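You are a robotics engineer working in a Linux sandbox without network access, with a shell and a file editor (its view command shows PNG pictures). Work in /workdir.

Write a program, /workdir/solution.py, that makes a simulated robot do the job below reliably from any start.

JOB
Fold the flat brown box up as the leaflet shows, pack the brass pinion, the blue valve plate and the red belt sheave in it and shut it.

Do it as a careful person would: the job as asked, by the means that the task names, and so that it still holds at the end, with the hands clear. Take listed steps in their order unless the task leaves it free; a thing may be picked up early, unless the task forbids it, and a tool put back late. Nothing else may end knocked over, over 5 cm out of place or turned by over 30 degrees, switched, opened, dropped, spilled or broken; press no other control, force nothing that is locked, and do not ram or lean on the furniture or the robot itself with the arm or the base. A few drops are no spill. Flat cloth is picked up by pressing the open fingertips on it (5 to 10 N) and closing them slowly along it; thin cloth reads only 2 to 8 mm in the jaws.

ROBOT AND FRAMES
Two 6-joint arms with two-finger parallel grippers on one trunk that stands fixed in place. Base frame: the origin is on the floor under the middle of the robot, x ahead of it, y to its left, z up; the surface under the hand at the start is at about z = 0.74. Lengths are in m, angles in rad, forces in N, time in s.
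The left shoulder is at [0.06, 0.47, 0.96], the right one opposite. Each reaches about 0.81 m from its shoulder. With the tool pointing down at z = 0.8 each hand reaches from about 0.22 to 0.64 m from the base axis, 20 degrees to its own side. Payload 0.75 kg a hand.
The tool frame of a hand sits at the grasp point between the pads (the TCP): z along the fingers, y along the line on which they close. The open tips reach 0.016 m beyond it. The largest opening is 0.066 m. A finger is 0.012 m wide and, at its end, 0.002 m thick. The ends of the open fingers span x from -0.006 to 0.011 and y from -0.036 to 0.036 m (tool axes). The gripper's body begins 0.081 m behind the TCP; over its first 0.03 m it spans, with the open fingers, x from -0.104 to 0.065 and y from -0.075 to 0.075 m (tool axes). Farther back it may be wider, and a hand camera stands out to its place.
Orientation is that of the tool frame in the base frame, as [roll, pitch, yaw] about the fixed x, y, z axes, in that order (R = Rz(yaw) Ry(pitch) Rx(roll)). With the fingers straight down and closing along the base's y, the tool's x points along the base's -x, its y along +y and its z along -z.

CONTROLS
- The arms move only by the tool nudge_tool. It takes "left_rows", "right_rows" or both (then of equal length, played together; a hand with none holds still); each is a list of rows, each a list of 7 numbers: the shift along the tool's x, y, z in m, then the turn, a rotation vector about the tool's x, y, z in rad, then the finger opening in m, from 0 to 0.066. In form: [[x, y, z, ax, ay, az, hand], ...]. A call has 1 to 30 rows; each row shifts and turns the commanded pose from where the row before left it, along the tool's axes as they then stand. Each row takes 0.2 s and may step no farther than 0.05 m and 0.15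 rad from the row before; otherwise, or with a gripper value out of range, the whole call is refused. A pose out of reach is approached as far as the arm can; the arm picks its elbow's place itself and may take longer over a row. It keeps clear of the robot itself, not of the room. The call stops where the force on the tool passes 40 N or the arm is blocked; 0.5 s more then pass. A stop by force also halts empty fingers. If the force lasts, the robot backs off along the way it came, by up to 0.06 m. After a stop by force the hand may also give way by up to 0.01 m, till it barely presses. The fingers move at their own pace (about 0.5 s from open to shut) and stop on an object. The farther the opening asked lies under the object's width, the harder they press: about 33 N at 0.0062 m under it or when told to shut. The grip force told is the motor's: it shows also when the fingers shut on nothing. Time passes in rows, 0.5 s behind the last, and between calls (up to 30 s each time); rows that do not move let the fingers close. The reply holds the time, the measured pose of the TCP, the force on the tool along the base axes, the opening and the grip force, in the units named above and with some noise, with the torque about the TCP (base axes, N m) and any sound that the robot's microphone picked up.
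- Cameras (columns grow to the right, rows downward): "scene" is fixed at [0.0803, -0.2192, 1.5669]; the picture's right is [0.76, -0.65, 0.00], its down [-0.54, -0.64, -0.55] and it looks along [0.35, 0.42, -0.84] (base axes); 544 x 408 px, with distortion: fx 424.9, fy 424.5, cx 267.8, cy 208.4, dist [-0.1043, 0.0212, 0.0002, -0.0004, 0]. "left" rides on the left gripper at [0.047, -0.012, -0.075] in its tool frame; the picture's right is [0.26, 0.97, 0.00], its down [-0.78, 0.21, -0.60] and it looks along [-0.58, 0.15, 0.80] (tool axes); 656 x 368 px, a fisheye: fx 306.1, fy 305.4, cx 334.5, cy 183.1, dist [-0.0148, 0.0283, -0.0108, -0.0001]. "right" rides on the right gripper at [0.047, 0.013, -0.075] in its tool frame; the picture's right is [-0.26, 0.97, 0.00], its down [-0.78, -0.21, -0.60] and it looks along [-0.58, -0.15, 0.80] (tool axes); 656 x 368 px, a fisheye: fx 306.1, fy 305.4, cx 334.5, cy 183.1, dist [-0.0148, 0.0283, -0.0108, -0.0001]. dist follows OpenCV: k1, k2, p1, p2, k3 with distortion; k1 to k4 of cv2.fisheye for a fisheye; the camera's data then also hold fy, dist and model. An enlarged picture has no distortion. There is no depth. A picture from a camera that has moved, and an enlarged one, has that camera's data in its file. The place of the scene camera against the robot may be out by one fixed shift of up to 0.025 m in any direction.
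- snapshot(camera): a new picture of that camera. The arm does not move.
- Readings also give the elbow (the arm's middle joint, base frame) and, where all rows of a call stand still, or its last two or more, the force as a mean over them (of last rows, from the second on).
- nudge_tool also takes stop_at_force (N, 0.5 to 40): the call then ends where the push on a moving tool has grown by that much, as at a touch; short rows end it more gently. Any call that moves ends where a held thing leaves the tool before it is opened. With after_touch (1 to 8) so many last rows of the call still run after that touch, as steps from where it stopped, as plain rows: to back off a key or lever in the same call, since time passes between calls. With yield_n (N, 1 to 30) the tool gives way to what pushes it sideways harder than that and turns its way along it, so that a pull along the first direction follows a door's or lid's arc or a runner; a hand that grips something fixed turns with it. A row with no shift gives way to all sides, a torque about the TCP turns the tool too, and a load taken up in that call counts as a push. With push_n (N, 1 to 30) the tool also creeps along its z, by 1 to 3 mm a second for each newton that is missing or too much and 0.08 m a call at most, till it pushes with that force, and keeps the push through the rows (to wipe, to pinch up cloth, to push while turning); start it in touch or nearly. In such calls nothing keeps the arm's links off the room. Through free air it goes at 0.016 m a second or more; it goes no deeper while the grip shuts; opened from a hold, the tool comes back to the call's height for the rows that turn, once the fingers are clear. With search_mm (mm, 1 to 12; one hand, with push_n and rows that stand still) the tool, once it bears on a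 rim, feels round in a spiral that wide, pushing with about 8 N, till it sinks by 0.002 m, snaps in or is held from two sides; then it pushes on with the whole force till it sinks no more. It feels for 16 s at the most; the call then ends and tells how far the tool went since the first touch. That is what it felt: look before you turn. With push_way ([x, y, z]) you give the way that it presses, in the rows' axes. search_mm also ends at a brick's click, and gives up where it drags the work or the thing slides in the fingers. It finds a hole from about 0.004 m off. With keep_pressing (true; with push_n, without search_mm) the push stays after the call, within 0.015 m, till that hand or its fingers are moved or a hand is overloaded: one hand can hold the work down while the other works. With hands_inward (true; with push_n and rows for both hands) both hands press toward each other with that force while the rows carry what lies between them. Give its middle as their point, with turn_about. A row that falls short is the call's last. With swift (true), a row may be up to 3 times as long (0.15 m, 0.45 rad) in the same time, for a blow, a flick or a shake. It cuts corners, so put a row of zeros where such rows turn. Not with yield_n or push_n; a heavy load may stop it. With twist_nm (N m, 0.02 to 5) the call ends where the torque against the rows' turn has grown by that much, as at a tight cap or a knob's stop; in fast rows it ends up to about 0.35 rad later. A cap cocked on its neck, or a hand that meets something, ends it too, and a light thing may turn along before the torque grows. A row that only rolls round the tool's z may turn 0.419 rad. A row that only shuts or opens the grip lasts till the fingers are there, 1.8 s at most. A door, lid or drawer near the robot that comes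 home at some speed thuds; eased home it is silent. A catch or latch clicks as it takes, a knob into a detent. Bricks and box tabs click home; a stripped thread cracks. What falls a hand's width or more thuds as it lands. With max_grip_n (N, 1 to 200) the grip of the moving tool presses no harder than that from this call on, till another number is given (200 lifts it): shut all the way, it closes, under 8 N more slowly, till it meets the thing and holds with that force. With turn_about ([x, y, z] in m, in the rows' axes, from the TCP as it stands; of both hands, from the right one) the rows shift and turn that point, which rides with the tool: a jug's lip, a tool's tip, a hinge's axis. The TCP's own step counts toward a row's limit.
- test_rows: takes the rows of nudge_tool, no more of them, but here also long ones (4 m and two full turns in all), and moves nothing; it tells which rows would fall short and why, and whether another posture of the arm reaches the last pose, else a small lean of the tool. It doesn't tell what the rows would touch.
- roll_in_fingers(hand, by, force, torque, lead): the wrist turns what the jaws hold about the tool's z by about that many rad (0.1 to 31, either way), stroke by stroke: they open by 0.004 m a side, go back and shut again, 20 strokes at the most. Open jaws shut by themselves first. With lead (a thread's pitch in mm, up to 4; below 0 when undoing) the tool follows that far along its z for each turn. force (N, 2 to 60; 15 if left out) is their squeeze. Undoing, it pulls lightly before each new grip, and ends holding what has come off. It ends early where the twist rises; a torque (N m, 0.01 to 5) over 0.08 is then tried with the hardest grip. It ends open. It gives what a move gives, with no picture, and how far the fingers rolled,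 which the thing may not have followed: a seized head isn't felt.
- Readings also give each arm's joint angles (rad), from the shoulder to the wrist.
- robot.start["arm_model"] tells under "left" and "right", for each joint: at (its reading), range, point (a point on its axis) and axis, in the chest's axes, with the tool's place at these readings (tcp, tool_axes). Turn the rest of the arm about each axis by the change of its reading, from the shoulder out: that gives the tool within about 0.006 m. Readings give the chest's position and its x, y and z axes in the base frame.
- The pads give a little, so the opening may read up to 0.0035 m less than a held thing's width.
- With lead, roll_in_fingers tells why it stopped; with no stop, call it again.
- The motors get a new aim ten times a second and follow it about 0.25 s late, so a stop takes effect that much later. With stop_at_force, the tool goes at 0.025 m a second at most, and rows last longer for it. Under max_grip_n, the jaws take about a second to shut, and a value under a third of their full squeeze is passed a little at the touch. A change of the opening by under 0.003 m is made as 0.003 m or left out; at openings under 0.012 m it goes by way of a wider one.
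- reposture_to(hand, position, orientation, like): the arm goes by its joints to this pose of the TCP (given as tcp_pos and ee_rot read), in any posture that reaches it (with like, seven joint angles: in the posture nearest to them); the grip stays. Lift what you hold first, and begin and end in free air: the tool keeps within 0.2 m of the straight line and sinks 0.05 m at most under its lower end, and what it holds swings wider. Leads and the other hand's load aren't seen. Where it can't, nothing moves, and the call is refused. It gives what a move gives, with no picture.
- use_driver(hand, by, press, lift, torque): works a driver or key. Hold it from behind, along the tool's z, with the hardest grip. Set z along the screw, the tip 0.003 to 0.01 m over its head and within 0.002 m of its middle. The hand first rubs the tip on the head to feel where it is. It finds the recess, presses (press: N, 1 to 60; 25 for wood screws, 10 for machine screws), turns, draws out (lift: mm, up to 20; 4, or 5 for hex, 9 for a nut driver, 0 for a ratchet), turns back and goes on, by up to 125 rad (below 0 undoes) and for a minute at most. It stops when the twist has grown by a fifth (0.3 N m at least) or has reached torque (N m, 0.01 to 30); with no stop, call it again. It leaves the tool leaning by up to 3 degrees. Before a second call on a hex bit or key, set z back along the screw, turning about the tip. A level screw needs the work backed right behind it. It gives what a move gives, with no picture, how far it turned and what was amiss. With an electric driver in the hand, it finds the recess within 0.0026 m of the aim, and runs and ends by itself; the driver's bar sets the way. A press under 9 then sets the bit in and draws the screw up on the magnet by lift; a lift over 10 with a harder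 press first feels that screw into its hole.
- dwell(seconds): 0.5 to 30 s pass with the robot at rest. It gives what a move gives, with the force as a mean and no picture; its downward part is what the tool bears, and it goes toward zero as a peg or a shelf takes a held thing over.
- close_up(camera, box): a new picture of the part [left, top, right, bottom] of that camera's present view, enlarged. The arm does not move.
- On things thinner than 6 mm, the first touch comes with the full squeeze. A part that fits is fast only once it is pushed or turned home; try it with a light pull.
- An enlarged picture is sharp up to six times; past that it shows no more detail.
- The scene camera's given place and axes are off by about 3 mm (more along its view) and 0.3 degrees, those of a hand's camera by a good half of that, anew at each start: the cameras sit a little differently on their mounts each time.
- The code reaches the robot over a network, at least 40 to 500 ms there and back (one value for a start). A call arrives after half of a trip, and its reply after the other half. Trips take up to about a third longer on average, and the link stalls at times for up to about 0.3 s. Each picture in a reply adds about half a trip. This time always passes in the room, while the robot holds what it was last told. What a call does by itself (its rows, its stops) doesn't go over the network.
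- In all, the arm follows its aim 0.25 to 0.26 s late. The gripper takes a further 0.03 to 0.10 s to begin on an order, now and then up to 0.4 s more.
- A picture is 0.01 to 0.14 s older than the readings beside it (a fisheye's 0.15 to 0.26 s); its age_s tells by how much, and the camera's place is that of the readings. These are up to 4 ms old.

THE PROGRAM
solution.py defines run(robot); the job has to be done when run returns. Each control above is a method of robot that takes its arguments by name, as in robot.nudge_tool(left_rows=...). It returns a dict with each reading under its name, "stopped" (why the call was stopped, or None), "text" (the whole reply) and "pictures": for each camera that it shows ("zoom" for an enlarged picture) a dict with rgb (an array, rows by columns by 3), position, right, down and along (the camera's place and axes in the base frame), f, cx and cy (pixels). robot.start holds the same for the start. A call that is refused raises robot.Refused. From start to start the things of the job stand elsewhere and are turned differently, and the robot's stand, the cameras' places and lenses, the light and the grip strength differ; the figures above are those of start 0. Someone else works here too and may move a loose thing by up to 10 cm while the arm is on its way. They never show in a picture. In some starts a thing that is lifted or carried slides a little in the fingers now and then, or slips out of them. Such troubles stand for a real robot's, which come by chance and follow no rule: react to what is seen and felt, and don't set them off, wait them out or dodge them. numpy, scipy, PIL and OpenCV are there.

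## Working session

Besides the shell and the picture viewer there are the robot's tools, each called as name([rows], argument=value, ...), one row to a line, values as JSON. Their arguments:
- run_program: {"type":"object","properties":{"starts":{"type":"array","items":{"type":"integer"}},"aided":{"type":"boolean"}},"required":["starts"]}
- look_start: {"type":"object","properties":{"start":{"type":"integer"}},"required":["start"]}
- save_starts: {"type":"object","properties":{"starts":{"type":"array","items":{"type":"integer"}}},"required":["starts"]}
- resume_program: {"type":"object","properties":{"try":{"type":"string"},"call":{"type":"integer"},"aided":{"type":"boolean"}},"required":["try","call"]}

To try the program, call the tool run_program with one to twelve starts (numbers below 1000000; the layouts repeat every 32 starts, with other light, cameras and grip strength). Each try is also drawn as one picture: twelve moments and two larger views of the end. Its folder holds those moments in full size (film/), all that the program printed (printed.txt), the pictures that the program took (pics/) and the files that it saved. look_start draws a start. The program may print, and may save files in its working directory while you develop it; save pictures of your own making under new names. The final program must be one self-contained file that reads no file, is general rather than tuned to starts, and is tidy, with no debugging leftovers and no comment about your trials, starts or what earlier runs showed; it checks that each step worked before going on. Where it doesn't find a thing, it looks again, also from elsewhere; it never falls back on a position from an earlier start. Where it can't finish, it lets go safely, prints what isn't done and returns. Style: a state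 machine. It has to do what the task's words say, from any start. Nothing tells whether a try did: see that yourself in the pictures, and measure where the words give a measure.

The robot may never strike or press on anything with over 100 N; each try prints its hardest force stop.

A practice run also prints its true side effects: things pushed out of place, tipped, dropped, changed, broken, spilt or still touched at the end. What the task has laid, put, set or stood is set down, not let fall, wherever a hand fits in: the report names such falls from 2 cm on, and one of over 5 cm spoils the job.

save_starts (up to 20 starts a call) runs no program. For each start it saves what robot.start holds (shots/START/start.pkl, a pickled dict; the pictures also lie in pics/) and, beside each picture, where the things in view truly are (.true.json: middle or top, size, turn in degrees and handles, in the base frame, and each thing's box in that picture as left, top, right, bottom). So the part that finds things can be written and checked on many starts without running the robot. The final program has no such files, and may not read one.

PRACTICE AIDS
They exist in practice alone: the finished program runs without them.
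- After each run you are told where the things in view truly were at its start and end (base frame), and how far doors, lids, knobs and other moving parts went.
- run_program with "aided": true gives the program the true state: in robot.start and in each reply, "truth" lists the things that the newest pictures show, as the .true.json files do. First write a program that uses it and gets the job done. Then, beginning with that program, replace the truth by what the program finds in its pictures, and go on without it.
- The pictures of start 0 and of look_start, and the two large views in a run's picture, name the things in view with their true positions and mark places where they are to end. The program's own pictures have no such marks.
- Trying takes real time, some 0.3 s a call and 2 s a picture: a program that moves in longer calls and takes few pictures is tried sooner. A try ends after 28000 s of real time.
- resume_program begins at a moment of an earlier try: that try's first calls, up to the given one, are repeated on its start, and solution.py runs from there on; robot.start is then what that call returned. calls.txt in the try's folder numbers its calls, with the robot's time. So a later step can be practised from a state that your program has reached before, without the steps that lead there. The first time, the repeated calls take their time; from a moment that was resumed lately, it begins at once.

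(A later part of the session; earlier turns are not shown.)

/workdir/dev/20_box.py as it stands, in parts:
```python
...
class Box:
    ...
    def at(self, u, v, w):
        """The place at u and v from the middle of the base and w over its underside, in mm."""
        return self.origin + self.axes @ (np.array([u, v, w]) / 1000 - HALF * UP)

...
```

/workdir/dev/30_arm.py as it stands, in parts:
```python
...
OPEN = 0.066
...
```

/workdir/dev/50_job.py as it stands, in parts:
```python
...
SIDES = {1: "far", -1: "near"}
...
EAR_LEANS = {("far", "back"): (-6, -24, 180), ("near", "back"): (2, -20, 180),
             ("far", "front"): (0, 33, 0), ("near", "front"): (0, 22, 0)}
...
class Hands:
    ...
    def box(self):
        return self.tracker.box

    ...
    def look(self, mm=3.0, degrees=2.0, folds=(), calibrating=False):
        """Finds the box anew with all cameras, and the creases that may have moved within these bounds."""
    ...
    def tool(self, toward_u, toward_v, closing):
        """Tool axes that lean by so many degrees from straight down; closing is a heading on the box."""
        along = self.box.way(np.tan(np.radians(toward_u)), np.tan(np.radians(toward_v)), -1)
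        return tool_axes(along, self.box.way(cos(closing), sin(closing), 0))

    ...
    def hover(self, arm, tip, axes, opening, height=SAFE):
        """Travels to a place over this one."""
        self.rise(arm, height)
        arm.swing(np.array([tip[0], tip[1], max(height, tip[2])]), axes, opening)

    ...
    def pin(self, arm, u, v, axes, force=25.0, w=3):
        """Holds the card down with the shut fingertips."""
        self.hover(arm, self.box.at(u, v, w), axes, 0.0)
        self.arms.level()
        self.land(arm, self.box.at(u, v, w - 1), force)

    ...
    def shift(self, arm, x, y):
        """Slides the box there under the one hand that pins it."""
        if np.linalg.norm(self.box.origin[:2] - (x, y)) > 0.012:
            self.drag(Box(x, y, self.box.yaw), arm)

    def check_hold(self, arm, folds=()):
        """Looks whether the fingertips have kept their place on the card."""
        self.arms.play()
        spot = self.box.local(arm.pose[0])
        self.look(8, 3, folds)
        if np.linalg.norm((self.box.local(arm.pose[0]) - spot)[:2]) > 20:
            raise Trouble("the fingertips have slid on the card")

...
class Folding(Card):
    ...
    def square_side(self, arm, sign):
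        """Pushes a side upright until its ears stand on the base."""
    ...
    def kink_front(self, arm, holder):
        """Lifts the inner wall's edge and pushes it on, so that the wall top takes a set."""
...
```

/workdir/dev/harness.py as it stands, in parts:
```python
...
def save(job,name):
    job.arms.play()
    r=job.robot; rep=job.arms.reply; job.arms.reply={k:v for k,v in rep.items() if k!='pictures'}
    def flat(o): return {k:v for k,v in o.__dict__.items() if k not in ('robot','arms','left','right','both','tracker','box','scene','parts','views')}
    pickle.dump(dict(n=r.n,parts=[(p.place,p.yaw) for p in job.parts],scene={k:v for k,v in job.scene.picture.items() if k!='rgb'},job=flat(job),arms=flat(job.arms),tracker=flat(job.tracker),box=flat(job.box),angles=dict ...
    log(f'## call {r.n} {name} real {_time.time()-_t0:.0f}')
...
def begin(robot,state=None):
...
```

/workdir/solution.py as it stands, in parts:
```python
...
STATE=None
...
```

run_program(starts=[0,4,5,6,8,11], aided=true)

```text
start 0: the program ran to its end; ended at 426 s after 222 calls; force stops 0; side effects: none; picture: runs/074_start0/film.png
truly, at the start (base frame, m): flat brown box middle [0.436, 0.18, 0.741], turned 21.0 degrees; brass pinion middle [0.35, -0.041, 0.749], turned -85.0 degrees; flat brown box inside top [0.436, 0.182, 0.743], turned 21.0 degrees; blue valve plate middle [0.382, -0.143, 0.749], turned -67.0 degrees; red belt sheave middle [0.464, -0.098, 0.749], turned -1.0 degrees; flat brown box left side middle [0.33, 0.139, 0.741], turned to 0.0 degrees (shut 90.0, open 0.0); flat brown box left back ear middle [0.294, 0.231, 0.741], turned to 0.0 degrees (shut 90.0, open 0.0); flat brown box left front ear middle [0.366, 0.044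, 0.741], turned to -0.0 degrees (shut 90.0, open 0.0); flat brown box back wall middle [0.401, 0.273, 0.741], turned to -0.0 degrees (shut 90.0, open 0.0); flat brown box front wall middle [0.472, 0.087, 0.741], turned to -0.0 degrees (shut 90.0, open 0.0); flat brown box wall top middle [0.481, 0.063, 0.741], turned to -0.0 degrees (shut 90.0, open 0.0); flat brown box left lid wing middle [0.269, 0.326, 0.741], turned to 0.0 degrees (shut 90.0, open 0.0); flat brown box inner wall middle [0.49, 0.039, 0.741], turned to 0.0 degrees (shut 90.0, open 0.0); flat brown box lid middle [0.367, 0.36, 0.741], turned to 0.0 degrees (shut 90.0, open 0.0); flat brown box right side middle [0.543, 0.221, 0.741], turned to 0.0 degrees (shut 90.0, open 0.0); flat brown box right back ear middle [0.507, 0.313, 0.741], turned to 0.0 degrees (shut 90.0, open 0.0)
truly, at the end (base frame, m): flat brown box middle [0.38, 0.052, 0.742], turned 6.0 degrees; brass pinion middle [0.372, -0.31, 0.749], turned -116.0 degrees; flat brown box inside top [0.38, 0.054, 0.743], turned 6.0 degrees; blue valve plate middle [0.314, -0.233, 0.749], turned -137.0 degrees; red belt sheave middle [0.455, -0.228, 0.749], turned -12.0 degrees; flat brown box lid flap middle [0.352, 0.333, 0.742], turned to 0.0 degrees (shut 90.0, open 0.0); flat brown box inner wall middle [0.391, -0.049, 0.804], turned to 36.5 degrees (shut 90.0, open 0.0); flat brown box lid middle [0.361, 0.244, 0.742], turned to -0.0 degrees (shut 90.0, open 0.0); flat brown box wall top middle [0.391, -0.054, 0.779], turned to 19.7 degrees (shut 90.0, open 0.0); flat brown box right lid wing middle [0.464, 0.258, 0.742], turned to 0.1 degrees (shut 90.0, open 0.0); flat brown box left lid wing middle [0.257, 0.237, 0.742], turned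 to 0.1 degrees (shut 90.0, open 0.0); flat brown box front wall middle [0.39, -0.039, 0.759], turned to 50.3 degrees (shut 90.0, open 0.0); flat brown box left front ear middle [0.325, -0.027, 0.764], turned to 90.0 degrees (shut 90.0, open 0.0); flat brown box back wall middle [0.37, 0.151, 0.742], turned to 0.0 degrees (shut 90.0, open 0.0); flat brown box right back ear middle [0.441, 0.134, 0.766], turned to 85.8 degrees (shut 90.0, open 0.0); flat brown box right front ear middle [0.453, -0.018, 0.767], turned to 82.9 degrees (shut 90.0, open 0.0)
truly, parts that move: flat brown box left side turns from 90 (shut) to 0 (open) degrees: 0 at the start, 0 to 153.2 on the way, 90.4 at the end; flat brown box left back ear turns from 90 (shut) to 0 (open) degrees: 0 at the start, -53.7 to 156.9 on the way, 88.1 at the end; flat brown box left front ear turns from 90 (shut) to 0 (open) degrees: -0 at the start, -53.7 to 159.5 on the way, 90 at the end; flat brown box back wall turns from 90 (shut) to 0 (open) degrees: -0 at the start, -0 to 0.1 on the way, 0 at the end; flat brown box front wall turns from 90 (shut) to 0 (open) degrees: -0 at the start, -0 to 90.5 on the way, 50.3 at the end; flat brown box wall top turns from 90 (shut) to 0 (open) degrees: -0 at the start, -3.8 to 97.6 on the way, 19.7 at the end; flat brown box left lid wing turns from 90 (shut) to 0 (open) degrees: 0 at the start, 0 to 0.1 on the way, 0.1 at the end; flat brown box inner wall turns from 90 (shut) to 0 (open) degrees: 0 at the start, -1.4 to 86.7 on the way, 36.5 at the end
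Trying to roll the front wall over the ears: the front wall's edge did not come up
Trying to roll the front wall over the ears: the front wall's edge did not come up
Trying to roll the front wall over the ears: the front wall's tabs did not click home
Trying to roll the front wall over the ears: the front wall's tabs did not click home
Not done: roll the front wall over the ears, raise the back wall, pack the three parts, fold the lid's wings, fold the lid's flap, shut the lid
fS=85 nS=90 fFE=83 nFE=90 fBE=86 nBE=88 FW=50 WT=20 IW=36 BW=0 L=-0 fW=0 nW=0 FL=0 real 977

start 4: the program ran to its end; ended at 400 s after 207 calls; force stops 0; side effects: none; picture: runs/074_start4/film.png
truly, at the start (base frame, m): flat brown box middle [0.392, 0.004, 0.741], turned -28.0 degrees; brass pinion middle [0.326, -0.302, 0.749], turned 19.0 degrees; flat brown box inside top [0.393, 0.006, 0.743], turned -28.0 degrees; blue valve plate middle [0.509, -0.22, 0.749], turned -106.0 degrees; red belt sheave middle [0.584, -0.29, 0.749], turned -176.0 degrees; flat brown box left side middle [0.292, 0.059, 0.741], turned to 0.0 degrees (shut 90.0, open 0.0); flat brown box front wall middle [0.345, -0.083, 0.741], turned to -0.0 degrees (shut 90.0, open 0.0); flat brown box wall top middle [0.333, -0.106, 0.741], turned to -0.0 degrees (shut 90.0, open 0.0); flat brown box left front ear middle [0.244, -0.031, 0.741], turned to -0.0 degrees (shut 90.0, open 0.0); flat brown box back wall middle [0.44, 0.091, 0.741], turned to -0.0 degrees (shut 90.0, open 0.0); flat brown box inner wall middle [0.321, -0.128, 0.741], turned to 0.0 degrees (shut 90.0, open 0.0); flat brown box left back ear middle [0.339, 0.145, 0.741], turned to 0.0 degrees (shut 90.0, open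 0.0); flat brown box right side middle [0.493, -0.05, 0.741], turned to 0.0 degrees (shut 90.0, open 0.0); flat brown box right front ear middle [0.444, -0.14, 0.741], turned to -0.0 degrees (shut 90.0, open 0.0); flat brown box right back ear middle [0.54, 0.037, 0.741], turned to 0.0 degrees (shut 90.0, open 0.0); flat brown box lid middle [0.485, 0.174, 0.741], turned to 0.0 degrees (shut 90.0, open 0.0)
truly, at the end (base frame, m): flat brown box middle [0.379, 0.053, 0.742], turned -1.0 degrees; brass pinion middle [0.326, -0.302, 0.749], turned 19.0 degrees; flat brown box inside top [0.379, 0.055, 0.743], turned -1.0 degrees; blue valve plate middle [0.509, -0.22, 0.749], turned -106.0 degrees; red belt sheave middle [0.584, -0.29, 0.749], turned -176.0 degrees; flat brown box lid flap middle [0.384, 0.336, 0.742], turned to 0.0 degrees (shut 90.0, open 0.0); flat brown box lid middle [0.382, 0.246, 0.742], turned to -0.0 degrees (shut 90.0, open 0.0); flat brown box inner wall middle [0.378, -0.062, 0.778], turned to 49.0 degrees (shut 90.0, open 0.0); flat brown box wall top middle [0.377, -0.069, 0.755], turned to 50.4 degrees (shut 90.0, open 0.0); flat brown box left lid wing middle [0.278, 0.251, 0.742], turned to 0.0 degrees (shut 90.0, open 0.0); flat brown box right lid wing middle [0.487, 0.247, 0.742], turned to 0.1 degrees (shut 90.0, open 0.0); flat brown box front wall middle [0.378, -0.046, 0.747], turned to 13.0 degrees (shut 90.0, open 0.0); flat brown box right front ear middle [0.449, -0.024, 0.772], turned to 85.4 degrees (shut 90.0, open 0.0); flat brown box left front ear middle [0.314, -0.021, 0.766], turned to 87.5 degrees (shut 90.0, open 0.0); flat brown box back wall middle [0.381, 0.152, 0.742], turned to 0.0 degrees (shut 90.0,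 open 0.0); flat brown box left back ear middle [0.313, 0.129, 0.766], turned to 86.1 degrees (shut 90.0, open 0.0)
truly, parts that move: flat brown box left side turns from 90 (shut) to 0 (open) degrees: 0 at the start, 0 to 148 on the way, 86 at the end; flat brown box front wall turns from 90 (shut) to 0 (open) degrees: -0 at the start, -0 to 90.6 on the way, 13 at the end; flat brown box wall top turns from 90 (shut) to 0 (open) degrees: -0 at the start, -0.1 to 98.1 on the way, 50.4 at the end; flat brown box left front ear turns from 90 (shut) to 0 (open) degrees: -0 at the start, -32.3 to 155.8 on the way, 87.5 at the end; flat brown box back wall turns from 90 (shut) to 0 (open) degrees: -0 at the start, -0 to 0.3 on the way, 0 at the end; flat brown box inner wall turns from 90 (shut) to 0 (open) degrees: 0 at the start, -0.1 to 95 on the way, 49 at the end; flat brown box left back ear turns from 90 (shut) to 0 (open) degrees: 0 at the start, -32.3 to 153 on the way, 86.1 at the end; flat brown box right side turns from 90 (shut) to 0 (open) degrees: 0 at the start, 0 to 147.9 on the way, 72.4 at the end
Trying to roll the front wall over the ears: the front wall's tabs did not click home
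Trying to roll the front wall over the ears: the front wall's tabs did not click home
Trying to roll the front wall over the ears: the front wall's tabs did not click home
Trying to roll the front wall over the ears: the front wall's tabs did not click home
Not done: roll the front wall over the ears, raise the back wall, pack the three parts, fold the lid's wings, fold the lid's flap, shut the lid
fS=72 nS=86 fFE=85 nFE=88 fBE=82 nBE=86 FW=13 WT=50 IW=49 BW=0 L=-0 fW=0 nW=0 FL=0 real 926

start 5: the program ran to its end; ended at 496 s after 238 calls; force stops 0; side effects: none; picture: runs/074_start5/film.png
truly, at the start (base frame, m): flat brown box middle [0.503, 0.198, 0.741], turned 3.0 degrees; brass pinion middle [0.339, -0.046, 0.749], turned -150.0 degrees; flat brown box inside top [0.503, 0.2, 0.743], turned 3.0 degrees; blue valve plate middle [0.48, -0.083, 0.749], turned -146.0 degrees; red belt sheave middle [0.397, -0.179, 0.749], turned -103.0 degrees; flat brown box left front ear middle [0.394, 0.091, 0.741], turned to -0.0 degrees (shut 90.0, open 0.0); flat brown box left side middle [0.389, 0.193, 0.741], turned to 0.0 degrees (shut 90.0, open 0.0); flat brown box inner wall middle [0.51, 0.048, 0.741], turned to 0.0 degrees (shut 90.0, open 0.0); flat brown box wall top middle [0.509, 0.073, 0.741], turned to -0.0 degrees (shut 90.0, open 0.0); flat brown box left back ear middle [0.384, 0.292, 0.741], turned to 0.0 degrees (shut 90.0, open 0.0); flat brown box front wall middle [0.507, 0.099, 0.741], turned to -0.0 degrees (shut 90.0, open 0.0); flat brown box back wall middle [0.498, 0.298, 0.741], turned to -0.0 degrees (shut 90.0, open 0.0); flat brown box left lid wing middle [0.389, 0.389, 0.741], turned to 0.0 degrees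 (shut 90.0, open 0.0)
truly, at the end (base frame, m): flat brown box middle [0.38, 0.046, 0.742], turned 5.0 degrees; brass pinion middle [0.333, -0.312, 0.749], turned -177.0 degrees; flat brown box inside top [0.379, 0.048, 0.743], turned 5.0 degrees; blue valve plate middle [0.493, -0.234, 0.749], turned -153.0 degrees; red belt sheave middle [0.395, -0.236, 0.749], turned -109.0 degrees; flat brown box lid flap middle [0.355, 0.328, 0.742], turned to 0.0 degrees (shut 90.0, open 0.0); flat brown box inner wall middle [0.39, -0.07, 0.779], turned to 47.1 degrees (shut 90.0, open 0.0); flat brown box lid middle [0.363, 0.239, 0.742], turned to -0.0 degrees (shut 90.0, open 0.0); flat brown box right lid wing middle [0.466, 0.25, 0.742], turned to 0.1 degrees (shut 90.0, open 0.0); flat brown box wall top middle [0.39, -0.076, 0.755], turned to 49.6 degrees (shut 90.0, open 0.0); flat brown box left lid wing middle [0.259, 0.232, 0.742], turned to 0.1 degrees (shut 90.0, open 0.0); flat brown box front wall middle [0.388, -0.052, 0.747], turned to 13.0 degrees (shut 90.0, open 0.0); flat brown box left front ear middle [0.322, -0.033, 0.765], turned to 89.3 degrees (shut 90.0, open 0.0); flat brown box right front ear middle [0.45, -0.026, 0.765], turned to 79.9 degrees (shut 90.0, open 0.0); flat brown box back wall middle [0.371, 0.145, 0.742], turned to 0.0 degrees (shut 90.0, open 0.0); flat brown box right back ear middle [0.439, 0.127, 0.765], turned to 84.5 degrees (shut 90.0, open 0.0)
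truly, parts that move: flat brown box left front ear turns from 90 (shut) to 0 (open) degrees: -0 at the start, -43 to 157.2 on the way, 89.3 at the end; flat brown box left side turns from 90 (shut) to 0 (open) degrees: 0 at the start, 0 to 150.3 on the way, 87.9 at the end; flat brown box inner wall turns from 90 (shut) to 0 (open) degrees: 0 at the start, -0.3 to 88.7 on the way, 47.1 at the end; flat brown box wall top turns from 90 (shut) to 0 (open) degrees: -0 at the start, -0.1 to 91.2 on the way, 49.6 at the end; flat brown box left back ear turns from 90 (shut) to 0 (open) degrees: 0 at the start, -43 to 156.3 on the way, 88.2 at the end; flat brown box front wall turns from 90 (shut) to 0 (open) degrees: -0 at the start, -0 to 90.5 on the way, 13 at the end; flat brown box back wall turns from 90 (shut) to 0 (open) degrees: -0 at the start, -0 to 0.1 on the way, 0 at the end; flat brown box left lid wing turns from 90 (shut) to 0 (open) degrees: 0 at the start, 0 to 0.1 on the way, 0.1 at the end
Trying to roll the front wall over the ears: the front wall's tabs did not click home
Trying to roll the front wall over the ears: the front wall's tabs did not click home
Trying to roll the front wall over the ears: the front wall's tabs did not click home
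Trying to roll the front wall over the ears: the front wall's tabs did not click home
Not done: roll the front wall over the ears, raise the back wall, pack the three parts, fold the lid's wings, fold the lid's flap, shut the lid
fS=89 nS=88 fFE=80 nFE=89 fBE=84 nBE=88 FW=13 WT=50 IW=47 BW=0 L=-0 fW=0 nW=0 FL=0 real 1127

start 6: the program ran to its end; ended at 427 s after 228 calls; force stops 0; side effects: none; picture: runs/074_start6/film.png
truly, at the start (base frame, m): flat brown box middle [0.382, 0.317, 0.741], turned 2.0 degrees; brass pinion middle [0.418, 0.002, 0.749], turned 59.0 degrees; flat brown box inside top [0.382, 0.319, 0.743], turned 2.0 degrees; blue valve plate middle [0.515, 0.026, 0.749], turned 59.0 degrees; red belt sheave middle [0.465, -0.183, 0.749], turned -172.0 degrees; flat brown box right side middle [0.497, 0.321, 0.741], turned to 0.0 degrees (shut 90.0, open 0.0); flat brown box back wall middle [0.379, 0.417, 0.741], turned to -0.0 degrees (shut 90.0, open 0.0); flat brown box inner wall middle [0.388, 0.167, 0.741], turned to 0.0 degrees (shut 90.0, open 0.0); flat brown box right back ear middle [0.493, 0.42, 0.741], turned to 0.0 degrees (shut 90.0, open 0.0); flat brown box front wall middle [0.386, 0.218, 0.741], turned to -0.0 degrees (shut 90.0, open 0.0); flat brown box right front ear middle [0.5, 0.22, 0.741], turned to -0.0 degrees (shut 90.0, open 0.0); flat brown box wall top middle [0.387, 0.192, 0.741], turned to -0.0 degrees (shut 90.0, open 0.0); flat brown box left side middle [0.268, 0.313, 0.741], turned to 0.0 degrees (shut 90.0, open 0.0); flat brown box left back ear middle [0.265, 0.412, 0.741], turned to 0.0 degrees (shut 90.0, open 0.0); flat brown box lid middle [0.376, 0.511, 0.741],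 turned to 0.0 degrees (shut 90.0, open 0.0); flat brown box left front ear middle [0.272, 0.212, 0.741], turned to -0.0 degrees (shut 90.0, open 0.0)
truly, at the end (base frame, m): flat brown box middle [0.385, 0.047, 0.742], turned 0.0 degrees; brass pinion middle [0.351, -0.236, 0.749], turned 46.0 degrees; flat brown box inside top [0.385, 0.049, 0.743], turned 0.0 degrees; blue valve plate middle [0.554, -0.231, 0.749], turned 25.0 degrees; red belt sheave middle [0.454, -0.233, 0.749], turned -177.0 degrees; flat brown box lid flap middle [0.385, 0.33, 0.742], turned to 0.4 degrees (shut 90.0, open 0.0); flat brown box lid middle [0.385, 0.24, 0.742], turned to -0.0 degrees (shut 90.0, open 0.0); flat brown box inner wall middle [0.384, -0.103, 0.748], turned to -0.9 degrees (shut 90.0, open 0.0); flat brown box left lid wing middle [0.281, 0.243, 0.742], turned to 0.2 degrees (shut 90.0, open 0.0); flat brown box right lid wing middle [0.489, 0.243, 0.742], turned to 0.2 degrees (shut 90.0, open 0.0); flat brown box wall top middle [0.385, -0.078, 0.742], turned to 13.6 degrees (shut 90.0, open 0.0); flat brown box front wall middle [0.385, -0.052, 0.742], turned to 0.0 degrees (shut 90.0, open 0.0); flat brown box left front ear middle [0.322, -0.027, 0.764], turned to 88.9 degrees (shut 90.0, open 0.0); flat brown box right front ear middle [0.449, -0.03, 0.766], turned to 83.1 degrees (shut 90.0, open 0.0); flat brown box back wall middle [0.385, 0.146, 0.742], turned to 0.0 degrees (shut 90.0, open 0.0); flat brown box right back ear middle [0.452, 0.123, 0.765], turned to 83.2 degrees (shut 90.0, open 0.0)
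truly, parts that move: flat brown box right side turns from 90 (shut) to 0 (open) degrees: 0 at the start, 0 to 148.3 on the way, 86.9 at the end; flat brown box back wall turns from 90 (shut) to 0 (open) degrees: -0 at the start, -0 to 0.1 on the way, 0 at the end; flat brown box inner wall turns from 90 (shut) to 0 (open) degrees: 0 at the start, -0.9 to 0.1 on the way, -0.9 at the end; flat brown box right back ear turns from 90 (shut) to 0 (open) degrees: 0 at the start, -33.4 to 148.6 on the way, 83.2 at the end; flat brown box front wall turns from 90 (shut) to 0 (open) degrees: -0 at the start, -0 to 0.9 on the way, 0 at the end; flat brown box right front ear turns from 90 (shut) to 0 (open) degrees: -0 at the start, -33.4 to 148 on the way, 83.1 at the end; flat brown box wall top turns from 90 (shut) to 0 (open) degrees: -0 at the start, -0.6 to 14.3 on the way, 13.6 at the end; flat brown box left side turns from 90 (shut) to 0 (open) degrees: 0 at the start, 0 to 152.4 on the way, 90.2 at the end
Trying to roll the front wall over the ears: the front wall's edge did not come up
Trying to roll the front wall over the ears: the front wall's edge did not come up
Trying to roll the front wall over the ears: the front wall's edge did not come up
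Trying to roll the front wall over the ears: the front wall's edge did not come up
Not done: roll the front wall over the ears, raise the back wall, pack the three parts, fold the lid's wings, fold the lid's flap, shut the lid
fS=87 nS=90 fFE=83 nFE=89 fBE=83 nBE=88 FW=0 WT=14 IW=-1 BW=0 L=-0 fW=0 nW=0 FL=0 real 950

start 8: the program ran to its end; ended at 501 s after 226 calls; force stops 0; side effects: none; picture: runs/074_start8/film.png
truly, at the start (base frame, m): flat brown box middle [0.468, 0.15, 0.741], turned 29.0 degrees; brass pinion middle [0.416, -0.27, 0.749], turned 176.0 degrees; flat brown box inside top [0.467, 0.151, 0.743], turned 29.0 degrees; blue valve plate middle [0.653, -0.144, 0.749], turned 161.0 degrees; red belt sheave middle [0.4, -0.167, 0.749], turned -12.0 degrees; flat brown box left front ear middle [0.418, 0.005, 0.741], turned to -0.0 degrees (shut 90.0, open 0.0); flat brown box left side middle [0.368, 0.094, 0.741], turned to 0.0 degrees (shut 90.0, open 0.0); flat brown box left back ear middle [0.32, 0.18, 0.741], turned to 0.0 degrees (shut 90.0, open 0.0); flat brown box back wall middle [0.419, 0.236, 0.741], turned to -0.0 degrees (shut 90.0, open 0.0); flat brown box inner wall middle [0.542, 0.018, 0.741], turned to 0.0 degrees (shut 90.0, open 0.0); flat brown box left lid wing middle [0.281, 0.27, 0.741], turned to 0.0 degrees (shut 90.0, open 0.0); flat brown box wall top middle [0.529, 0.041, 0.741], turned to -0.0 degrees (shut 90.0, open 0.0); flat brown box front wall middle [0.517, 0.063, 0.741], turned to -0.0 degrees (shut 90.0, open 0.0); flat brown box lid middle [0.373, 0.318, 0.741], turned to 0.0 degrees (shut 90.0, open 0.0); flat brown box right side middle [0.567, 0.206, 0.741], turned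 to 0.0 degrees (shut 90.0, open 0.0); flat brown box right back ear middle [0.519, 0.292, 0.741], turned to 0.0 degrees (shut 90.0, open 0.0)
truly, at the end (base frame, m): flat brown box middle [0.383, -0.093, 0.741], turned -8.0 degrees; brass pinion middle [0.416, -0.27, 0.749], turned 176.0 degrees; flat brown box inside top [0.383, -0.091, 0.743], turned -8.0 degrees; blue valve plate middle [0.554, -0.234, 0.749], turned -154.0 degrees; red belt sheave middle [0.316, -0.231, 0.749], turned -12.0 degrees; flat brown box wall top middle [0.373, -0.166, 0.787], turned to 85.5 degrees (shut 90.0, open 0.0); flat brown box front wall middle [0.372, -0.169, 0.764], turned to 89.4 degrees (shut 90.0, open 0.0); flat brown box inner wall middle [0.373, -0.162, 0.765], turned to 93.6 degrees (shut 90.0, open 0.0); flat brown box lid flap middle [0.415, 0.131, 0.873], turned to 0.9 degrees (shut 90.0, open 0.0); flat brown box right side middle [0.474, -0.106, 0.764], turned to 89.9 degrees (shut 90.0, open 0.0); flat brown box left side middle [0.292, -0.08, 0.764], turned to 89.5 degrees (shut 90.0, open 0.0); flat brown box right back ear middle [0.459, -0.027, 0.764], turned to 84.3 degrees (shut 90.0, open 0.0); flat brown box left back ear middle [0.328, -0.01, 0.764], turned to 87.8 degrees (shut 90.0, open 0.0); flat brown box left lid wing middle [0.304, 0.09, 0.808], turned to 0.1 degrees (shut 90.0, open 0.0); flat brown box lid middle [0.407, 0.073, 0.806], turned to 35.2 degrees (shut 90.0, open 0.0); flat brown box back wall middle [0.397, 0.005, 0.747], turned to 13.5 degrees (shut 90.0, open 0.0)
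truly, parts that move: flat brown box left front ear turns from 90 (shut) to 0 (open) degrees: -0 at the start, -38.9 to 154.7 on the way, 89.6 at the end; flat brown box left side turns from 90 (shut) to 0 (open) degrees: 0 at the start, 0 to 149.4 on the way, 89.5 at the end; flat brown box left back ear turns from 90 (shut) to 0 (open) degrees: 0 at the start, -38.9 to 154.9 on the way, 87.8 at the end; flat brown box back wall turns from 90 (shut) to 0 (open) degrees: -0 at the start, -0 to 13.5 on the way, 13.5 at the end; flat brown box inner wall turns from 90 (shut) to 0 (open) degrees: 0 at the start, -0.2 to 102.5 on the way, 93.6 at the end; flat brown box left lid wing turns from 90 (shut) to 0 (open) degrees: 0 at the start, 0 to 0.2 on the way, 0.1 at the end; flat brown box wall top turns from 90 (shut) to 0 (open) degrees: -0 at the start, -0.1 to 85.5 on the way, 85.5 at the end; flat brown box front wall turns from 90 (shut) to 0 (open) degrees: -0 at the start, -0 to 90.5 on the way, 89.4 at the end
Trying to raise the back wall: the back wall did not come up
Trying to raise the back wall: the fingertips have slid on the card
Trying to raise the back wall: the back wall did not come up
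Trying to raise the back wall: the fingertips have slid on the card
Not done: raise the back wall, pack the three parts, fold the lid's wings, fold the lid's flap, shut the lid
fS=90 nS=90 fFE=90 nFE=90 fBE=84 nBE=88 FW=89 WT=86 IW=94 BW=14 L=35 fW=0 nW=0 FL=1 real 1150

start 11: the program ran to its end; ended at 471 s after 227 calls; force stops 0; side effects: none; picture: runs/074_start11/film.png
truly, at the start (base frame, m): flat brown box middle [0.371, 0.237, 0.741], turned -39.0 degrees; brass pinion middle [0.511, -0.174, 0.749], turned 161.0 degrees; flat brown box inside top [0.372, 0.239, 0.743], turned -39.0 degrees; blue valve plate middle [0.48, -0.252, 0.749], turned -8.0 degrees; red belt sheave middle [0.47, -0.067, 0.749], turned -22.0 degrees; flat brown box front wall middle [0.308, 0.161, 0.741], turned to -0.0 degrees (shut 90.0, open 0.0); flat brown box right side middle [0.459, 0.165, 0.741], turned to 0.0 degrees (shut 90.0, open 0.0); flat brown box wall top middle [0.291, 0.141, 0.741], turned to -0.0 degrees (shut 90.0, open 0.0); flat brown box right front ear middle [0.394, 0.086, 0.741], turned to -0.0 degrees (shut 90.0, open 0.0); flat brown box inner wall middle [0.275, 0.121, 0.741], turned to 0.0 degrees (shut 90.0, open 0.0); flat brown box back wall middle [0.434, 0.314, 0.741], turned to -0.0 degrees (shut 90.0, open 0.0); flat brown box right back ear middle [0.521, 0.241, 0.741], turned to 0.0 degrees (shut 90.0, open 0.0); flat brown box left side middle [0.282, 0.31, 0.741], turned to 0.0 degrees (shut 90.0, open 0.0); flat brown box left front ear middle [0.218, 0.231, 0.741], turned to -0.0 degrees (shut 90.0, open 0.0); flat brown box left back ear middle [0.345, 0.386, 0.741], turned to 0.0 degrees (shut 90.0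, open 0.0); flat brown box lid middle [0.493, 0.387, 0.741], turned to 0.0 degrees (shut 90.0, open 0.0)
truly, at the end (base frame, m): flat brown box middle [0.386, 0.05, 0.742], turned -1.0 degrees; brass pinion middle [0.378, -0.229, 0.749], turned 163.0 degrees; flat brown box inside top [0.386, 0.051, 0.743], turned -1.0 degrees; blue valve plate middle [0.48, -0.252, 0.749], turned -8.0 degrees; red belt sheave middle [0.317, -0.31, 0.749], turned -35.0 degrees; flat brown box lid flap middle [0.393, 0.332, 0.742], turned to 0.1 degrees (shut 90.0, open 0.0); flat brown box lid middle [0.391, 0.243, 0.742], turned to -0.0 degrees (shut 90.0, open 0.0); flat brown box inner wall middle [0.384, -0.066, 0.778], turned to 47.8 degrees (shut 90.0, open 0.0); flat brown box left lid wing middle [0.287, 0.248, 0.742], turned to 0.1 degrees (shut 90.0, open 0.0); flat brown box wall top middle [0.384, -0.072, 0.755], turned to 49.9 degrees (shut 90.0, open 0.0); flat brown box right lid wing middle [0.495, 0.243, 0.742], turned to 0.1 degrees (shut 90.0, open 0.0); flat brown box front wall middle [0.384, -0.049, 0.747], turned to 13.1 degrees (shut 90.0, open 0.0); flat brown box right front ear middle [0.449, -0.028, 0.766], turned to 83.5 degrees (shut 90.0, open 0.0); flat brown box left front ear middle [0.321, -0.022, 0.765], turned to 89.6 degrees (shut 90.0, open 0.0); flat brown box back wall middle [0.389, 0.149, 0.742], turned to 0.0 degrees (shut 90.0, open 0.0); flat brown box left back ear middle [0.321, 0.125, 0.765], turned to 89.2 degrees (shut 90.0, open 0.0)
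truly, parts that move: flat brown box front wall turns from 90 (shut) to 0 (open) degrees: -0 at the start, -0 to 88.6 on the way, 13.1 at the end; flat brown box right side turns from 90 (shut) to 0 (open) degrees: 0 at the start, 0 to 148.7 on the way, 86.4 at the end; flat brown box wall top turns from 90 (shut) to 0 (open) degrees: -0 at the start, -0.1 to 90.4 on the way, 49.9 at the end; flat brown box right front ear turns from 90 (shut) to 0 (open) degrees: -0 at the start, -34.6 to 147.4 on the way, 83.5 at the end; flat brown box inner wall turns from 90 (shut) to 0 (open) degrees: 0 at the start, -0.1 to 85.3 on the way, 47.8 at the end; flat brown box back wall turns from 90 (shut) to 0 (open) degrees: -0 at the start, -0 to 0.1 on the way, 0 at the end; flat brown box right back ear turns from 90 (shut) to 0 (open) degrees: 0 at the start, -34.6 to 146.7 on the way, 82.5 at the end; flat brown box left side turns from 90 (shut) to 0 (open) degrees: 0 at the start, 0 to 149 on the way, 87.2 at the end
Trying to roll the front wall over the ears: the front wall's tabs did not click home
Trying to roll the front wall over the ears: the front wall's tabs did not click home
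Trying to roll the front wall over the ears: the front wall's tabs did not click home
Trying to roll the front wall over the ears: the front wall's tabs did not click home
Not done: roll the front wall over the ears, raise the back wall, pack the three parts, fold the lid's wings, fold the lid's flap, shut the lid
fS=86 nS=87 fFE=84 nFE=90 fBE=82 nBE=89 FW=13 WT=50 IW=48 BW=0 L=-0 fW=0 nW=0 FL=0 real 1063
```

```bash
cd /workdir; for s in 0 4 5 6 11; do echo "== $s"; dev/out 074_start$s 'FRONT_WALL' 150 | sed -e 's/ t=[0-9]* d/ d/' -e 's/ @\[[^]]*\]/ @/' -e 's/| l [^|]*| r/| r/' | head -13; done
```

```text
== 0
## call 134 FRONT_WALL real 536
look 138 [441, 50, 85] m0.04 d[ 3 -1]0 @5 fFE=80/87
look 143 [371, 83, 136] m0.02 d[ 3 -1]0 @5 fS=90/91 nS=90/91
   kinked fS=90 nS=90 fFE=80 @=[0.379, 0.052]5 | r [-4 -91 70] e[-9 18 5] F[-5 -6 2] g66.0
look 149 [382, 84, 132] m0.02 d[3 0]0 @5 WT=-1/-2
!! Trying to roll the front wall over the ears: the front wall's edge did not come up
look 154 [508, 384, 413] m0.00 d[3 0]0 @5
## call 154 FRONT_WALL real 632
look 159 [392, 87, 106] m0.02 d[ 3 -1]0 @5
look 164 [373, 86, 140] m0.02 d[ 2 -1]-0 @5
   kinked WT=16 | r [-6 -91 69] e[-10 18  4] F[-5 -7 1] g66.0
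look 170 [373, 85, 128] m0.02 d[ 3 -1]-0 @5 WT=16/11 IW=-1/2
!! Trying to roll the front wall over the ears: the front wall's edge did not come up
== 4
## call 108 FRONT_WALL real 441
look 112 [359, 57, 102] m0.01 d[ 6 -2]-0 @-1 nFE=88/87
look 117 [415, 62, 139] m0.01 d[ 7 -2]-0 @-1 fS=86/86 nS=86/83
   kinked fS=86 nS=86 fFE=85 FW=10 WT=56 IW=14 @=[0.378, 0.056]-1 | r [ 3 -103  69] e[-2 6 4] F[-5 -11  2] g66.1
look 123 [428, 62, 132] m0.01 d[ 6 -2]-0 @-1 WT=26/21 IW=-0/2
   HALT stopped in row 15 (right hand): the held [('left', [-2.0, 2.0, 4.0], 0.0), ('right', [-1.0, -1.0, 0.0], 25.8)]
   rolled fS=90 nS=90 fFE=90 nFE=90 FW=87 WT=82 IW=68 | r [-1 -67 19] e[-1 -2 -3] F[-5 -9 1] g26.2
   seated fS=88 nS=88 FW=91 WT=74 IW=95 | r [0 -72 14] e[0 1 5] F[-6 -9 22] g16.0
   HALT stopped in row 9 (right hand): the held  [('left', [-2.0, 2.0, 3.0], 0.0), ('right', [-5.0, -7.0, -0.0], 25.1)]
look 133 [390, 66, 99] m0.02 d[ 7 -2]-0 @-1 FW=50/48 WT=47/38(4) IW=49/57(4)
!! Trying to roll the front wall over the ears: the front wall's tabs did not click home
look 138 [394, 384, 424] m0.00 d[ 7 -3]-0 @-1
## call 138 FRONT_WALL real 597
== 5
## call 139 FRONT_WALL real 598
look 143 [438, 58, 78] m0.00 d[2 3]-0 @6 fFE=80/87 nFE=89/87
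look 148 [331, 81, 140] m0.00 d[2 2]-0 @6 fS=91/91 nS=88/85 nBE=88/89
   kinked fS=91 nS=88 fFE=80 WT=17 @=[0.38, 0.05]6 | r [-6 -92 69] e[-10 17  4] F[-7 -8 1] g66.0
look 154 [321, 81, 126] m0.00 d[2 3]-0 @6 WT=17/15 IW=-0/2
   HALT stopped in row 14 (right hand): the held [('left', [-0.0, 0.0, 4.0], 0.0), ('right', [4.0, 6.0, 1.0], 30.4)]
   HALT stopped in row 3 (right hand): the held  [('left', [1.0, -0.0, 3.0], 0.0), ('right', [-4.0, -6.0, 1.0], 25.7)]
   rolled fFE=90 FW=88 WT=91 IW=58 | r [-2 -66 18] e[-2 -1 -4] F[0 -2 6] g26.1
   seated FW=90 WT=77 IW=89 | r [1 -70 11] e[1 3 1] F[-7 -8 24] g18.4
look 164 [263, 80, 148] m0.00 d[2 2]-0 @6 fFE=87/87 FW=51/49 WT=52/54 IW=46/44
!! Trying to roll the front wall over the ears: the front wall's tabs did not click home
look 169 [400, 341, 298] m0.00 d[2 4]-0 @6
## call 169 FRONT_WALL real 767
== 6
## call 145 FRONT_WALL real 575
look 149 [365, 34, 82] m0.05 d[0 2]0 @0
look 154 [322, 92, 139] m0.05 d[1 2]0 @0 fS=87/88 nS=90/90 nBE=89/89
   kinked fS=87 nS=90 fFE=83 @=[0.383, 0.05]0 | r [-5 -93 71] e[-9 17 6] F[-5 -8 1] g65.9
look 160 [310, 89, 136] m0.05 d[1 1]0 @0
!! Trying to roll the front wall over the ears: the front wall's edge did not come up
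look 165 [383, 421, 408] m0.00 d[2 2]0 @0 WT=-0/-2
## call 165 FRONT_WALL real 666
look 170 [300, 94, 112] m0.04 d[0 2]0 @0
look 175 [325, 94, 133] m0.05 d[0 2]0 @0
   kinked  | r [-5 -94 70] e[-10 16  5] F[-5 -6 1] g65.9
look 181 [305, 95, 134] m0.05 d[0 2]0 @0
!! Trying to roll the front wall over the ears: the front wall's edge did not come up
== 11
## call 129 FRONT_WALL real 547
look 133 [391, 62, 102] m0.01 d[-1 -1]0 @-1
look 138 [390, 64, 132] m0.00 d[-1 -1]0 @-1 fS=86/87 nS=87/88
   kinked fS=86 nS=87 fFE=83 WT=17 @=[0.384, 0.052]-1 | r [-5 -94 71] e[-10 16  6] F[-4 -7 1] g66.1
look 144 [390, 66, 128] m0.00 d[-1 -1]0 @-1 WT=17/15 IW=-0/2
   HALT stopped in row 15 (right hand): the held [('left', [2.0, -1.0, 3.0], 0.0), ('right', [-2.0, -3.0, 1.0], 27.5)]
   rolled fS=89 nS=89 fFE=90 FW=88 WT=90 IW=56 | r [-1 -64 19] e[-1 1 -3] F[-2 -2 5] g26.4
   seated WT=81 IW=85 | r [1 -68 11] e[1 5 1] F[-3 -5 22] g18.0
look 153 [400, 71, 136] m0.00 d[-1 -1]0 @-1 FW=50/48 WT=51/54 IW=47/44
!! Trying to roll the front wall over the ears: the front wall's tabs did not click home
look 158 [402, 407, 434] m0.00 d[-1 -1]0 @-1
## call 158 FRONT_WALL real 712
look 163 [438, 75, 146] m0.00 d[ 0 -1]0 @-1
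```

```bash
cd /workdir && ls runs/074_start5/pics | grep png | sed -n '1,400p' | grep -E '^(15[5-9]|16[01])' | tr '\n' ' '; sed -n '155,162p' runs/074_start5/calls.txt; dev/out 074_start8 'FRONT_WALL' 170 | sed -e 's/ t=[0-9]* d/ d/' | head -24
```

```text
155_zoom.png 156_left.png 157_right.png 155 307.0 s nudge_tool
156 310.8 s nudge_tool
157 312.7 s nudge_tool
158 313.8 s nudge_tool
159 317.6 s nudge_tool
160 320.3 s nudge_tool
161 321.6 s nudge_tool
162 321.9 s close_up
## call 145 FRONT_WALL real 655
look 149 [411, 54, 100] m0.02 d[2 3]-0 @[0.381, 0.051]4
look 154 [390, 71, 134] m0.01 d[2 3]-0 @[0.381, 0.051]4 fS=88/88 nS=87/88
   kinked fS=88 nS=87 fFE=85 FW=11 WT=55 IW=14 @=[0.382, 0.051]4 | r [ 5 -103  69] e[1 7 4] F[-4 -11  2] g66.0
look 160 [388, 71, 130] m0.01 d[1 3]-0 @[0.382, 0.051]4 WT=25/22 IW=-0/2
   rolled fS=90 nS=90 fFE=90 nFE=90 FW=87 WT=80 IW=71 | r [0 -67 17] e[0 -2 -6] F[-7 -8 5] g26.0
   seated FW=90 WT=78 IW=102 | l [2 39 5] e[-1 0 0] F[0 2 28] g0.0 | r [1 -75  9] e[1 -2 -1] F[-6 -9 23] g9.0
   HEARD 165 click, click
   seated WT=80 IW=100 | l [2 40 5] e[0 0 0] F[-1 1 28] g0.0 | r [2 -75  8] e[2 -2 -2] F[-3 -6 20] g8.8
look 170 [430, 66, 80] m0.02 d[1 1]-0 @[0.382, 0.052]4 nS=90/88 fFE=90/85 FW=90/89 WT=80/80 IW=99/100
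## call 170 BACK_WALL real 819
look 175 [353, 183, 40] m0.04 d[2 1]0 @[0.39, -0.011]2 nFE=90/85 WT=82/80 IW=97/100
   top WT=82 IW=97 L=85 @=[0.391, -0.01]2T3 | l [0 -18 206] e[0 2 -5] F[-6 9 0] g65.8 | r [-2 -79 47] e[-2 -6 -3] F[0 -1 15] g0.0
look 184 [227, 225, 98] m0.00 d[2 1]0 @[0.391, -0.01]2 TILT2 BW=0/23 L=42/37
!! Trying to raise the back wall: the back wall did not come up
look 189 [272, 229, 287] m0.05 d[3 4]1 @[0.391, -0.011]2 L=39/37
## call 189 BACK_WALL real 958
look 194 [228, 0, 54] m0.07 d[2 1]-0 @[0.392, -0.034]0 BW=0/16 L=42/42
!! Trying to raise the back wall: the fingertips have slid on the card
look 199 [311, 299, 345] m0.00 d[2 1]-0 @[0.392, -0.034]0
## call 199 BACK_WALL real 1004
look 204 [229, 49, 47] m0.09 d[2 1]0 @[0.393, -0.029]-2 WT=82/77 BW=0/18 L=49/49
   top WT=85 IW=94 BW=13 L=39 @=[0.393, -0.034]-1 | l [-3 -23 207] e[-3 -2 -4] F[-8 8 -1] g65.5 | r [-2 -72 50] e[-2 1 1] F[-3 -1 17] g0.0
look 211 [213, 255, 55] m0.00 d[1 1]0 @[0.393, -0.034]-1 WT=86/77 IW=94/101 BW=13/12 L=33/33
```

```bash
cd /workdir && for s in 0 4 5 6 8 11; do echo "== $s"; dev/out 074_start$s 'FAR_SIDE' 170 | sed '/FRONT_WALL/,$d' | grep -E '^   (ear|peak)|short' | sed -e 's/@=\[[^]]*\]-\?[0-9]*//' -e 's/ g[0-9.]*$//' -e 's/   short \([-0-9.]*\).*/s\1/' | tr '\n' ' ' | sed 's/   ear/\n ear/g'; echo; done;  for s in 0 4 5 6 8 11; do dev/out 074_start$s PLACE 170 | sed '/FAR_SIDE/,$d' | grep -o '@.*' | uniq | tr '\n' ' '; echo; done
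```

```text
== 0
s5.7 s3.4 s1.6 s-1.9    peak  | l [30 48 27] e[0 1 -1] F[2 1 1] s3.6 s2.5 s2.1 s1.6    peak nS=153 nFE=-54 nBE=-54 | l [-29 45 26] e[1 -1 -1] F[-4 -2 11] 
 ear nS=84 nFE=-25 nBE=156  | l [-52 42 25] e[-4 -2 -1] F[-3 5 1] 
 ear fS=80 fBE=155 nBE=88 | l [54 49 26] e[7 3 0] F[-7 6 2] 
 ear nS=86 nFE=159 fBE=86  | r [-52 -33 26] e[-7 4 0] F[-5 -6 2] 
 ear fS=77 nS=84 fFE=143 nFE=90  | r [52 -38 29] e[5 -1 3] F[-9 -6 3] 
== 4
s5.5 s3.2 s1.2    peak fS=146 fFE=-28 fBE=-28 | l [31 46 31] e[1 -1 3] F[3 1 4] s2.2 s1.0    peak nS=146 nFE=-30 nBE=-30 | l [-32 43 28] e[-1 -2 1] F[-5 2 3] 
 ear nS=80 nFE=-13 nBE=153  | l [-53 41 26] e[-5 -4 0] F[3 -1 -1] 
 ear fS=75 nS=78 fBE=146 nBE=86 | l [53 47 27] e[5 2 1] F[-7 6 2] 
 ear nS=80 nFE=156 fBE=82  | r [-52 -35 25] e[-6 2 -1] F[-3 -7 3] 
 ear fFE=151 nFE=88 | r [54 -40 27] e[7 -3 1] F[-8 -6 2] 
== 5
s5.2 s3.3 s2.3 s-2.4    peak fFE=-61 fBE=-60 | l [27 47 28] e[-3 0 0] F[1 2 2] s3.7 s2.6 s1.5 s0.9    peak nFE=-37 nBE=-37 | l [-31 43 29] e[0 -3 2] F[-2 -4 2] 
 ear nS=81 nFE=-19 nBE=156  | l [-53 42 25] e[-5 -3 -1] F[-3 6 3] 
 ear fS=81 fBE=152 nBE=88 | l [51 47 26] e[4 2 0] F[-7 6 2] 
 ear nFE=157 fBE=85  | r [-52 -33 27] e[-6 4 1] F[0 -3 2] 
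 ear fFE=142 nFE=89  | r [51 -38 29] e[4 -2 3] F[-8 -5 3] 
== 6
s5.6 s3.0 s2.1 s0.6    peak fFE=-31 fBE=-31 | l [32 48 29] e[2 1 1] F[2 2 3] s4.1 s2.5 s2.1 s1.5    peak nS=152 nFE=-51 nBE=-51 | l [-29 44 27] e[1 -2 0] F[-5 -1 11] 
 ear nS=84 nFE=-24 nBE=157  | l [-52 43 24] e[-4 -1 -2] F[1 1 3] 
 ear fS=75 fBE=149 nBE=89 | l [53 48 27] e[6 2 1] F[-7 6 3] 
 ear nFE=158 fBE=83  | r [-52 -34 27] e[-7 3 1] F[-3 -6 2] 
 ear fFE=148 nFE=89 | r [51 -37 29] e[4 -1 3] F[-7 -5 2] 
== 8
s5.1 s3.8 s1.6 s-0.1    peak fFE=-42 fBE=-42 | l [30 46 29] e[0 -1 1] F[3 1 4] s4.6 s2.7 s2.3 s1.0    peak nS=146 nFE=-31 nBE=-31 | l [-31 44 30] e[-1 -2 3] F[-4 1 2] 
 ear nS=80 nFE=-17 nBE=155  | l [-53 40 26] e[-5 -4 0] F[-3 6 2] 
 ear fS=77 fBE=152 nBE=88 | l [54 48 27] e[7 3 1] F[-7 7 2] 
 ear nS=82 nFE=155 fBE=84  | r [-50 -37 24] e[-4 0 -2] F[-1 -2 1] 
 ear fFE=149 nFE=88 | r [52 -39 29] e[5 -2 3] F[-8 -6 2] 
== 11
s5.8 s3.0 s0.6    peak fS=147 fFE=-32 fBE=-32 | l [30 48 30] e[0 1 2] F[2 1 2] s3.0 s1.7 s1.1    peak nFE=-34 nBE=-34 | l [-31 45 28] e[-1 -1 1] F[-5 2 3] 
 ear nS=82 nFE=-16 nBE=158  | l [-54 43 24] e[-6 -2 -2] F[4 -2 0] 
 ear fS=75 nS=80 fBE=147 nBE=90 | l [52 47 27] e[5 1 1] F[-8 6 1] 
 ear nS=82 nFE=158 fBE=83  | r [-54 -32 26] e[-8 5 0] F[-4 -7 2] 
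 ear fFE=147 nFE=90 | r [51 -37 28] e[4 -1 2] F[-7 -5 3] 
@[0.436, 0.18]21 @[0.397, 0.095]3 
@[0.392, 0.004]-28 @[0.385, 0.087]-5 @[0.38, 0.093]-2 
@[0.503, 0.198]3 @[0.422, 0.103]12 @[0.395, 0.084]2 
@[0.382, 0.317]2 @[0.391, 0.11]2 @[0.386, 0.088]-1 
@[0.468, 0.15]29 @[0.406, 0.1]36 @[0.399, 0.083]8 @[0.394, 0.084]3 
@[0.371, 0.239]-40 @[0.38, 0.106]-8 @[0.384, 0.089]-2 
```

```bash
cd /workdir && dev/mk runs/074_start6/state_145_FRONT_WALL.pkl <<'E'
PROBE=['pushed','lifted','kinked']
def run(robot):
    j=begin(robot,STATE); self=j
    arm, holder, lean = self.right, self.left, (8, 16, 80)
    self.hover(arm, self.box.at(0, -130, 0), self.tool(*EAR_LEANS["near", "front"]), 0.036)
    self.pin(holder, 0, 38, self.tool(0, -30, 180))
    self.shift(holder, 0.385, 0.055)
    self.check_hold(holder)
    for sign in SIDES: self.square_side(arm, sign)
    self.hover(arm, self.box.at(0, -150, 0), self.tool(*lean), OPEN)
    self.look()
    save(j,'pre')
    self.kink_front(arm,holder)
    self.look(folds=[("wall top", 0, 70)])
E
```

```text
(no output)
```

resume_program(try="074_start6", call=145, aided=true)

```text
start 6: the program ran to its end; ended at 288 s after 16 calls; force stops 0; side effects: sb box is still touched; picture: runs/075_start6/film.png
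truly, at the start (base frame, m): flat brown box middle [0.382, 0.317, 0.741], turned 2.0 degrees; brass pinion middle [0.418, 0.002, 0.749], turned 59.0 degrees; flat brown box inside top [0.382, 0.319, 0.743], turned 2.0 degrees; blue valve plate middle [0.515, 0.026, 0.749], turned 59.0 degrees; red belt sheave middle [0.465, -0.183, 0.749], turned -172.0 degrees; flat brown box right side middle [0.497, 0.321, 0.741], turned to 0.0 degrees (shut 90.0, open 0.0); flat brown box back wall middle [0.379, 0.417, 0.741], turned to -0.0 degrees (shut 90.0, open 0.0); flat brown box inner wall middle [0.388, 0.167, 0.741], turned to 0.0 degrees (shut 90.0, open 0.0); flat brown box right back ear middle [0.493, 0.42, 0.741], turned to 0.0 degrees (shut 90.0, open 0.0); flat brown box front wall middle [0.386, 0.218, 0.741], turned to -0.0 degrees (shut 90.0, open 0.0); flat brown box right front ear middle [0.5, 0.22, 0.741], turned to -0.0 degrees (shut 90.0, open 0.0); flat brown box wall top middle [0.387, 0.192, 0.741], turned to -0.0 degrees (shut 90.0, open 0.0); flat brown box left side middle [0.268, 0.313, 0.741], turned to 0.0 degrees (shut 90.0, open 0.0); flat brown box left back ear middle [0.265, 0.412, 0.741], turned to 0.0 degrees (shut 90.0, open 0.0); flat brown box lid middle [0.376, 0.511, 0.741], turned to 0.0 degrees (shut 90.0, open 0.0); flat brown box left front ear middle [0.272, 0.212, 0.741], turned to -0.0 degrees (shut 90.0, open 0.0)
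truly, at the end (base frame, m): flat brown box middle [0.384, 0.049, 0.741], turned 0.0 degrees; brass pinion middle [0.351, -0.236, 0.749], turned 46.0 degrees; flat brown box inside top [0.384, 0.051, 0.743], turned 0.0 degrees; blue valve plate middle [0.554, -0.231, 0.749], turned 25.0 degrees; red belt sheave middle [0.454, -0.233, 0.749], turned -177.0 degrees; flat brown box back wall middle [0.384, 0.148, 0.742], turned to 0.1 degrees (shut 90.0, open 0.0); flat brown box right back ear middle [0.451, 0.125, 0.765], turned to 83.3 degrees (shut 90.0, open 0.0); flat brown box left back ear middle [0.318, 0.123, 0.764], turned to 88.6 degrees (shut 90.0, open 0.0); flat brown box inner wall middle [0.384, -0.101, 0.748], turned to -1.4 degrees (shut 90.0, open 0.0); flat brown box wall top middle [0.384, -0.076, 0.742], turned to 14.1 degrees (shut 90.0, open 0.0); flat brown box right side middle [0.476, 0.049, 0.764], turned to 86.9 degrees (shut 90.0, open 0.0); flat brown box left side middle [0.292, 0.049, 0.764], turned to 90.2 degrees (shut 90.0, open 0.0); flat brown box front wall middle [0.384, -0.05, 0.741], turned to -0.0 degrees (shut 90.0, open 0.0); flat brown box right front ear middle [0.448, -0.027, 0.766], turned to 83.1 degrees (shut 90.0, open 0.0); flat brown box left front ear middle [0.321, -0.024, 0.764], turned to 89.0 degrees (shut 90.0, open 0.0); flat brown box lid middle [0.384, 0.242, 0.742], turned to -0.1 degrees (shut 90.0, open 0.0)
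truly, parts that move: flat brown box right side turns from 90 (shut) to 0 (open) degrees: 0 at the start, 0 to 148.3 on the way, 86.9 at the end; flat brown box back wall turns from 90 (shut) to 0 (open) degrees: -0 at the start, -0 to 0.1 on the way, 0.1 at the end; flat brown box inner wall turns from 90 (shut) to 0 (open) degrees: 0 at the start, -1.4 to 12.5 on the way, -1.4 at the end; flat brown box right back ear turns from 90 (shut) to 0 (open) degrees: 0 at the start, -33.4 to 148.6 on the way, 83.3 at the end; flat brown box front wall turns from 90 (shut) to 0 (open) degrees: -0 at the start, -0 to 1.5 on the way, -0 at the end; flat brown box right front ear turns from 90 (shut) to 0 (open) degrees: -0 at the start, -33.4 to 148 on the way, 83.1 at the end; flat brown box wall top turns from 90 (shut) to 0 (open) degrees: -0 at the start, -0.1 to 14.1 on the way, 14.1 at the end; flat brown box left side turns from 90 (shut) to 0 (open) degrees: 0 at the start, 0 to 152.4 on the way, 90.2 at the end
```

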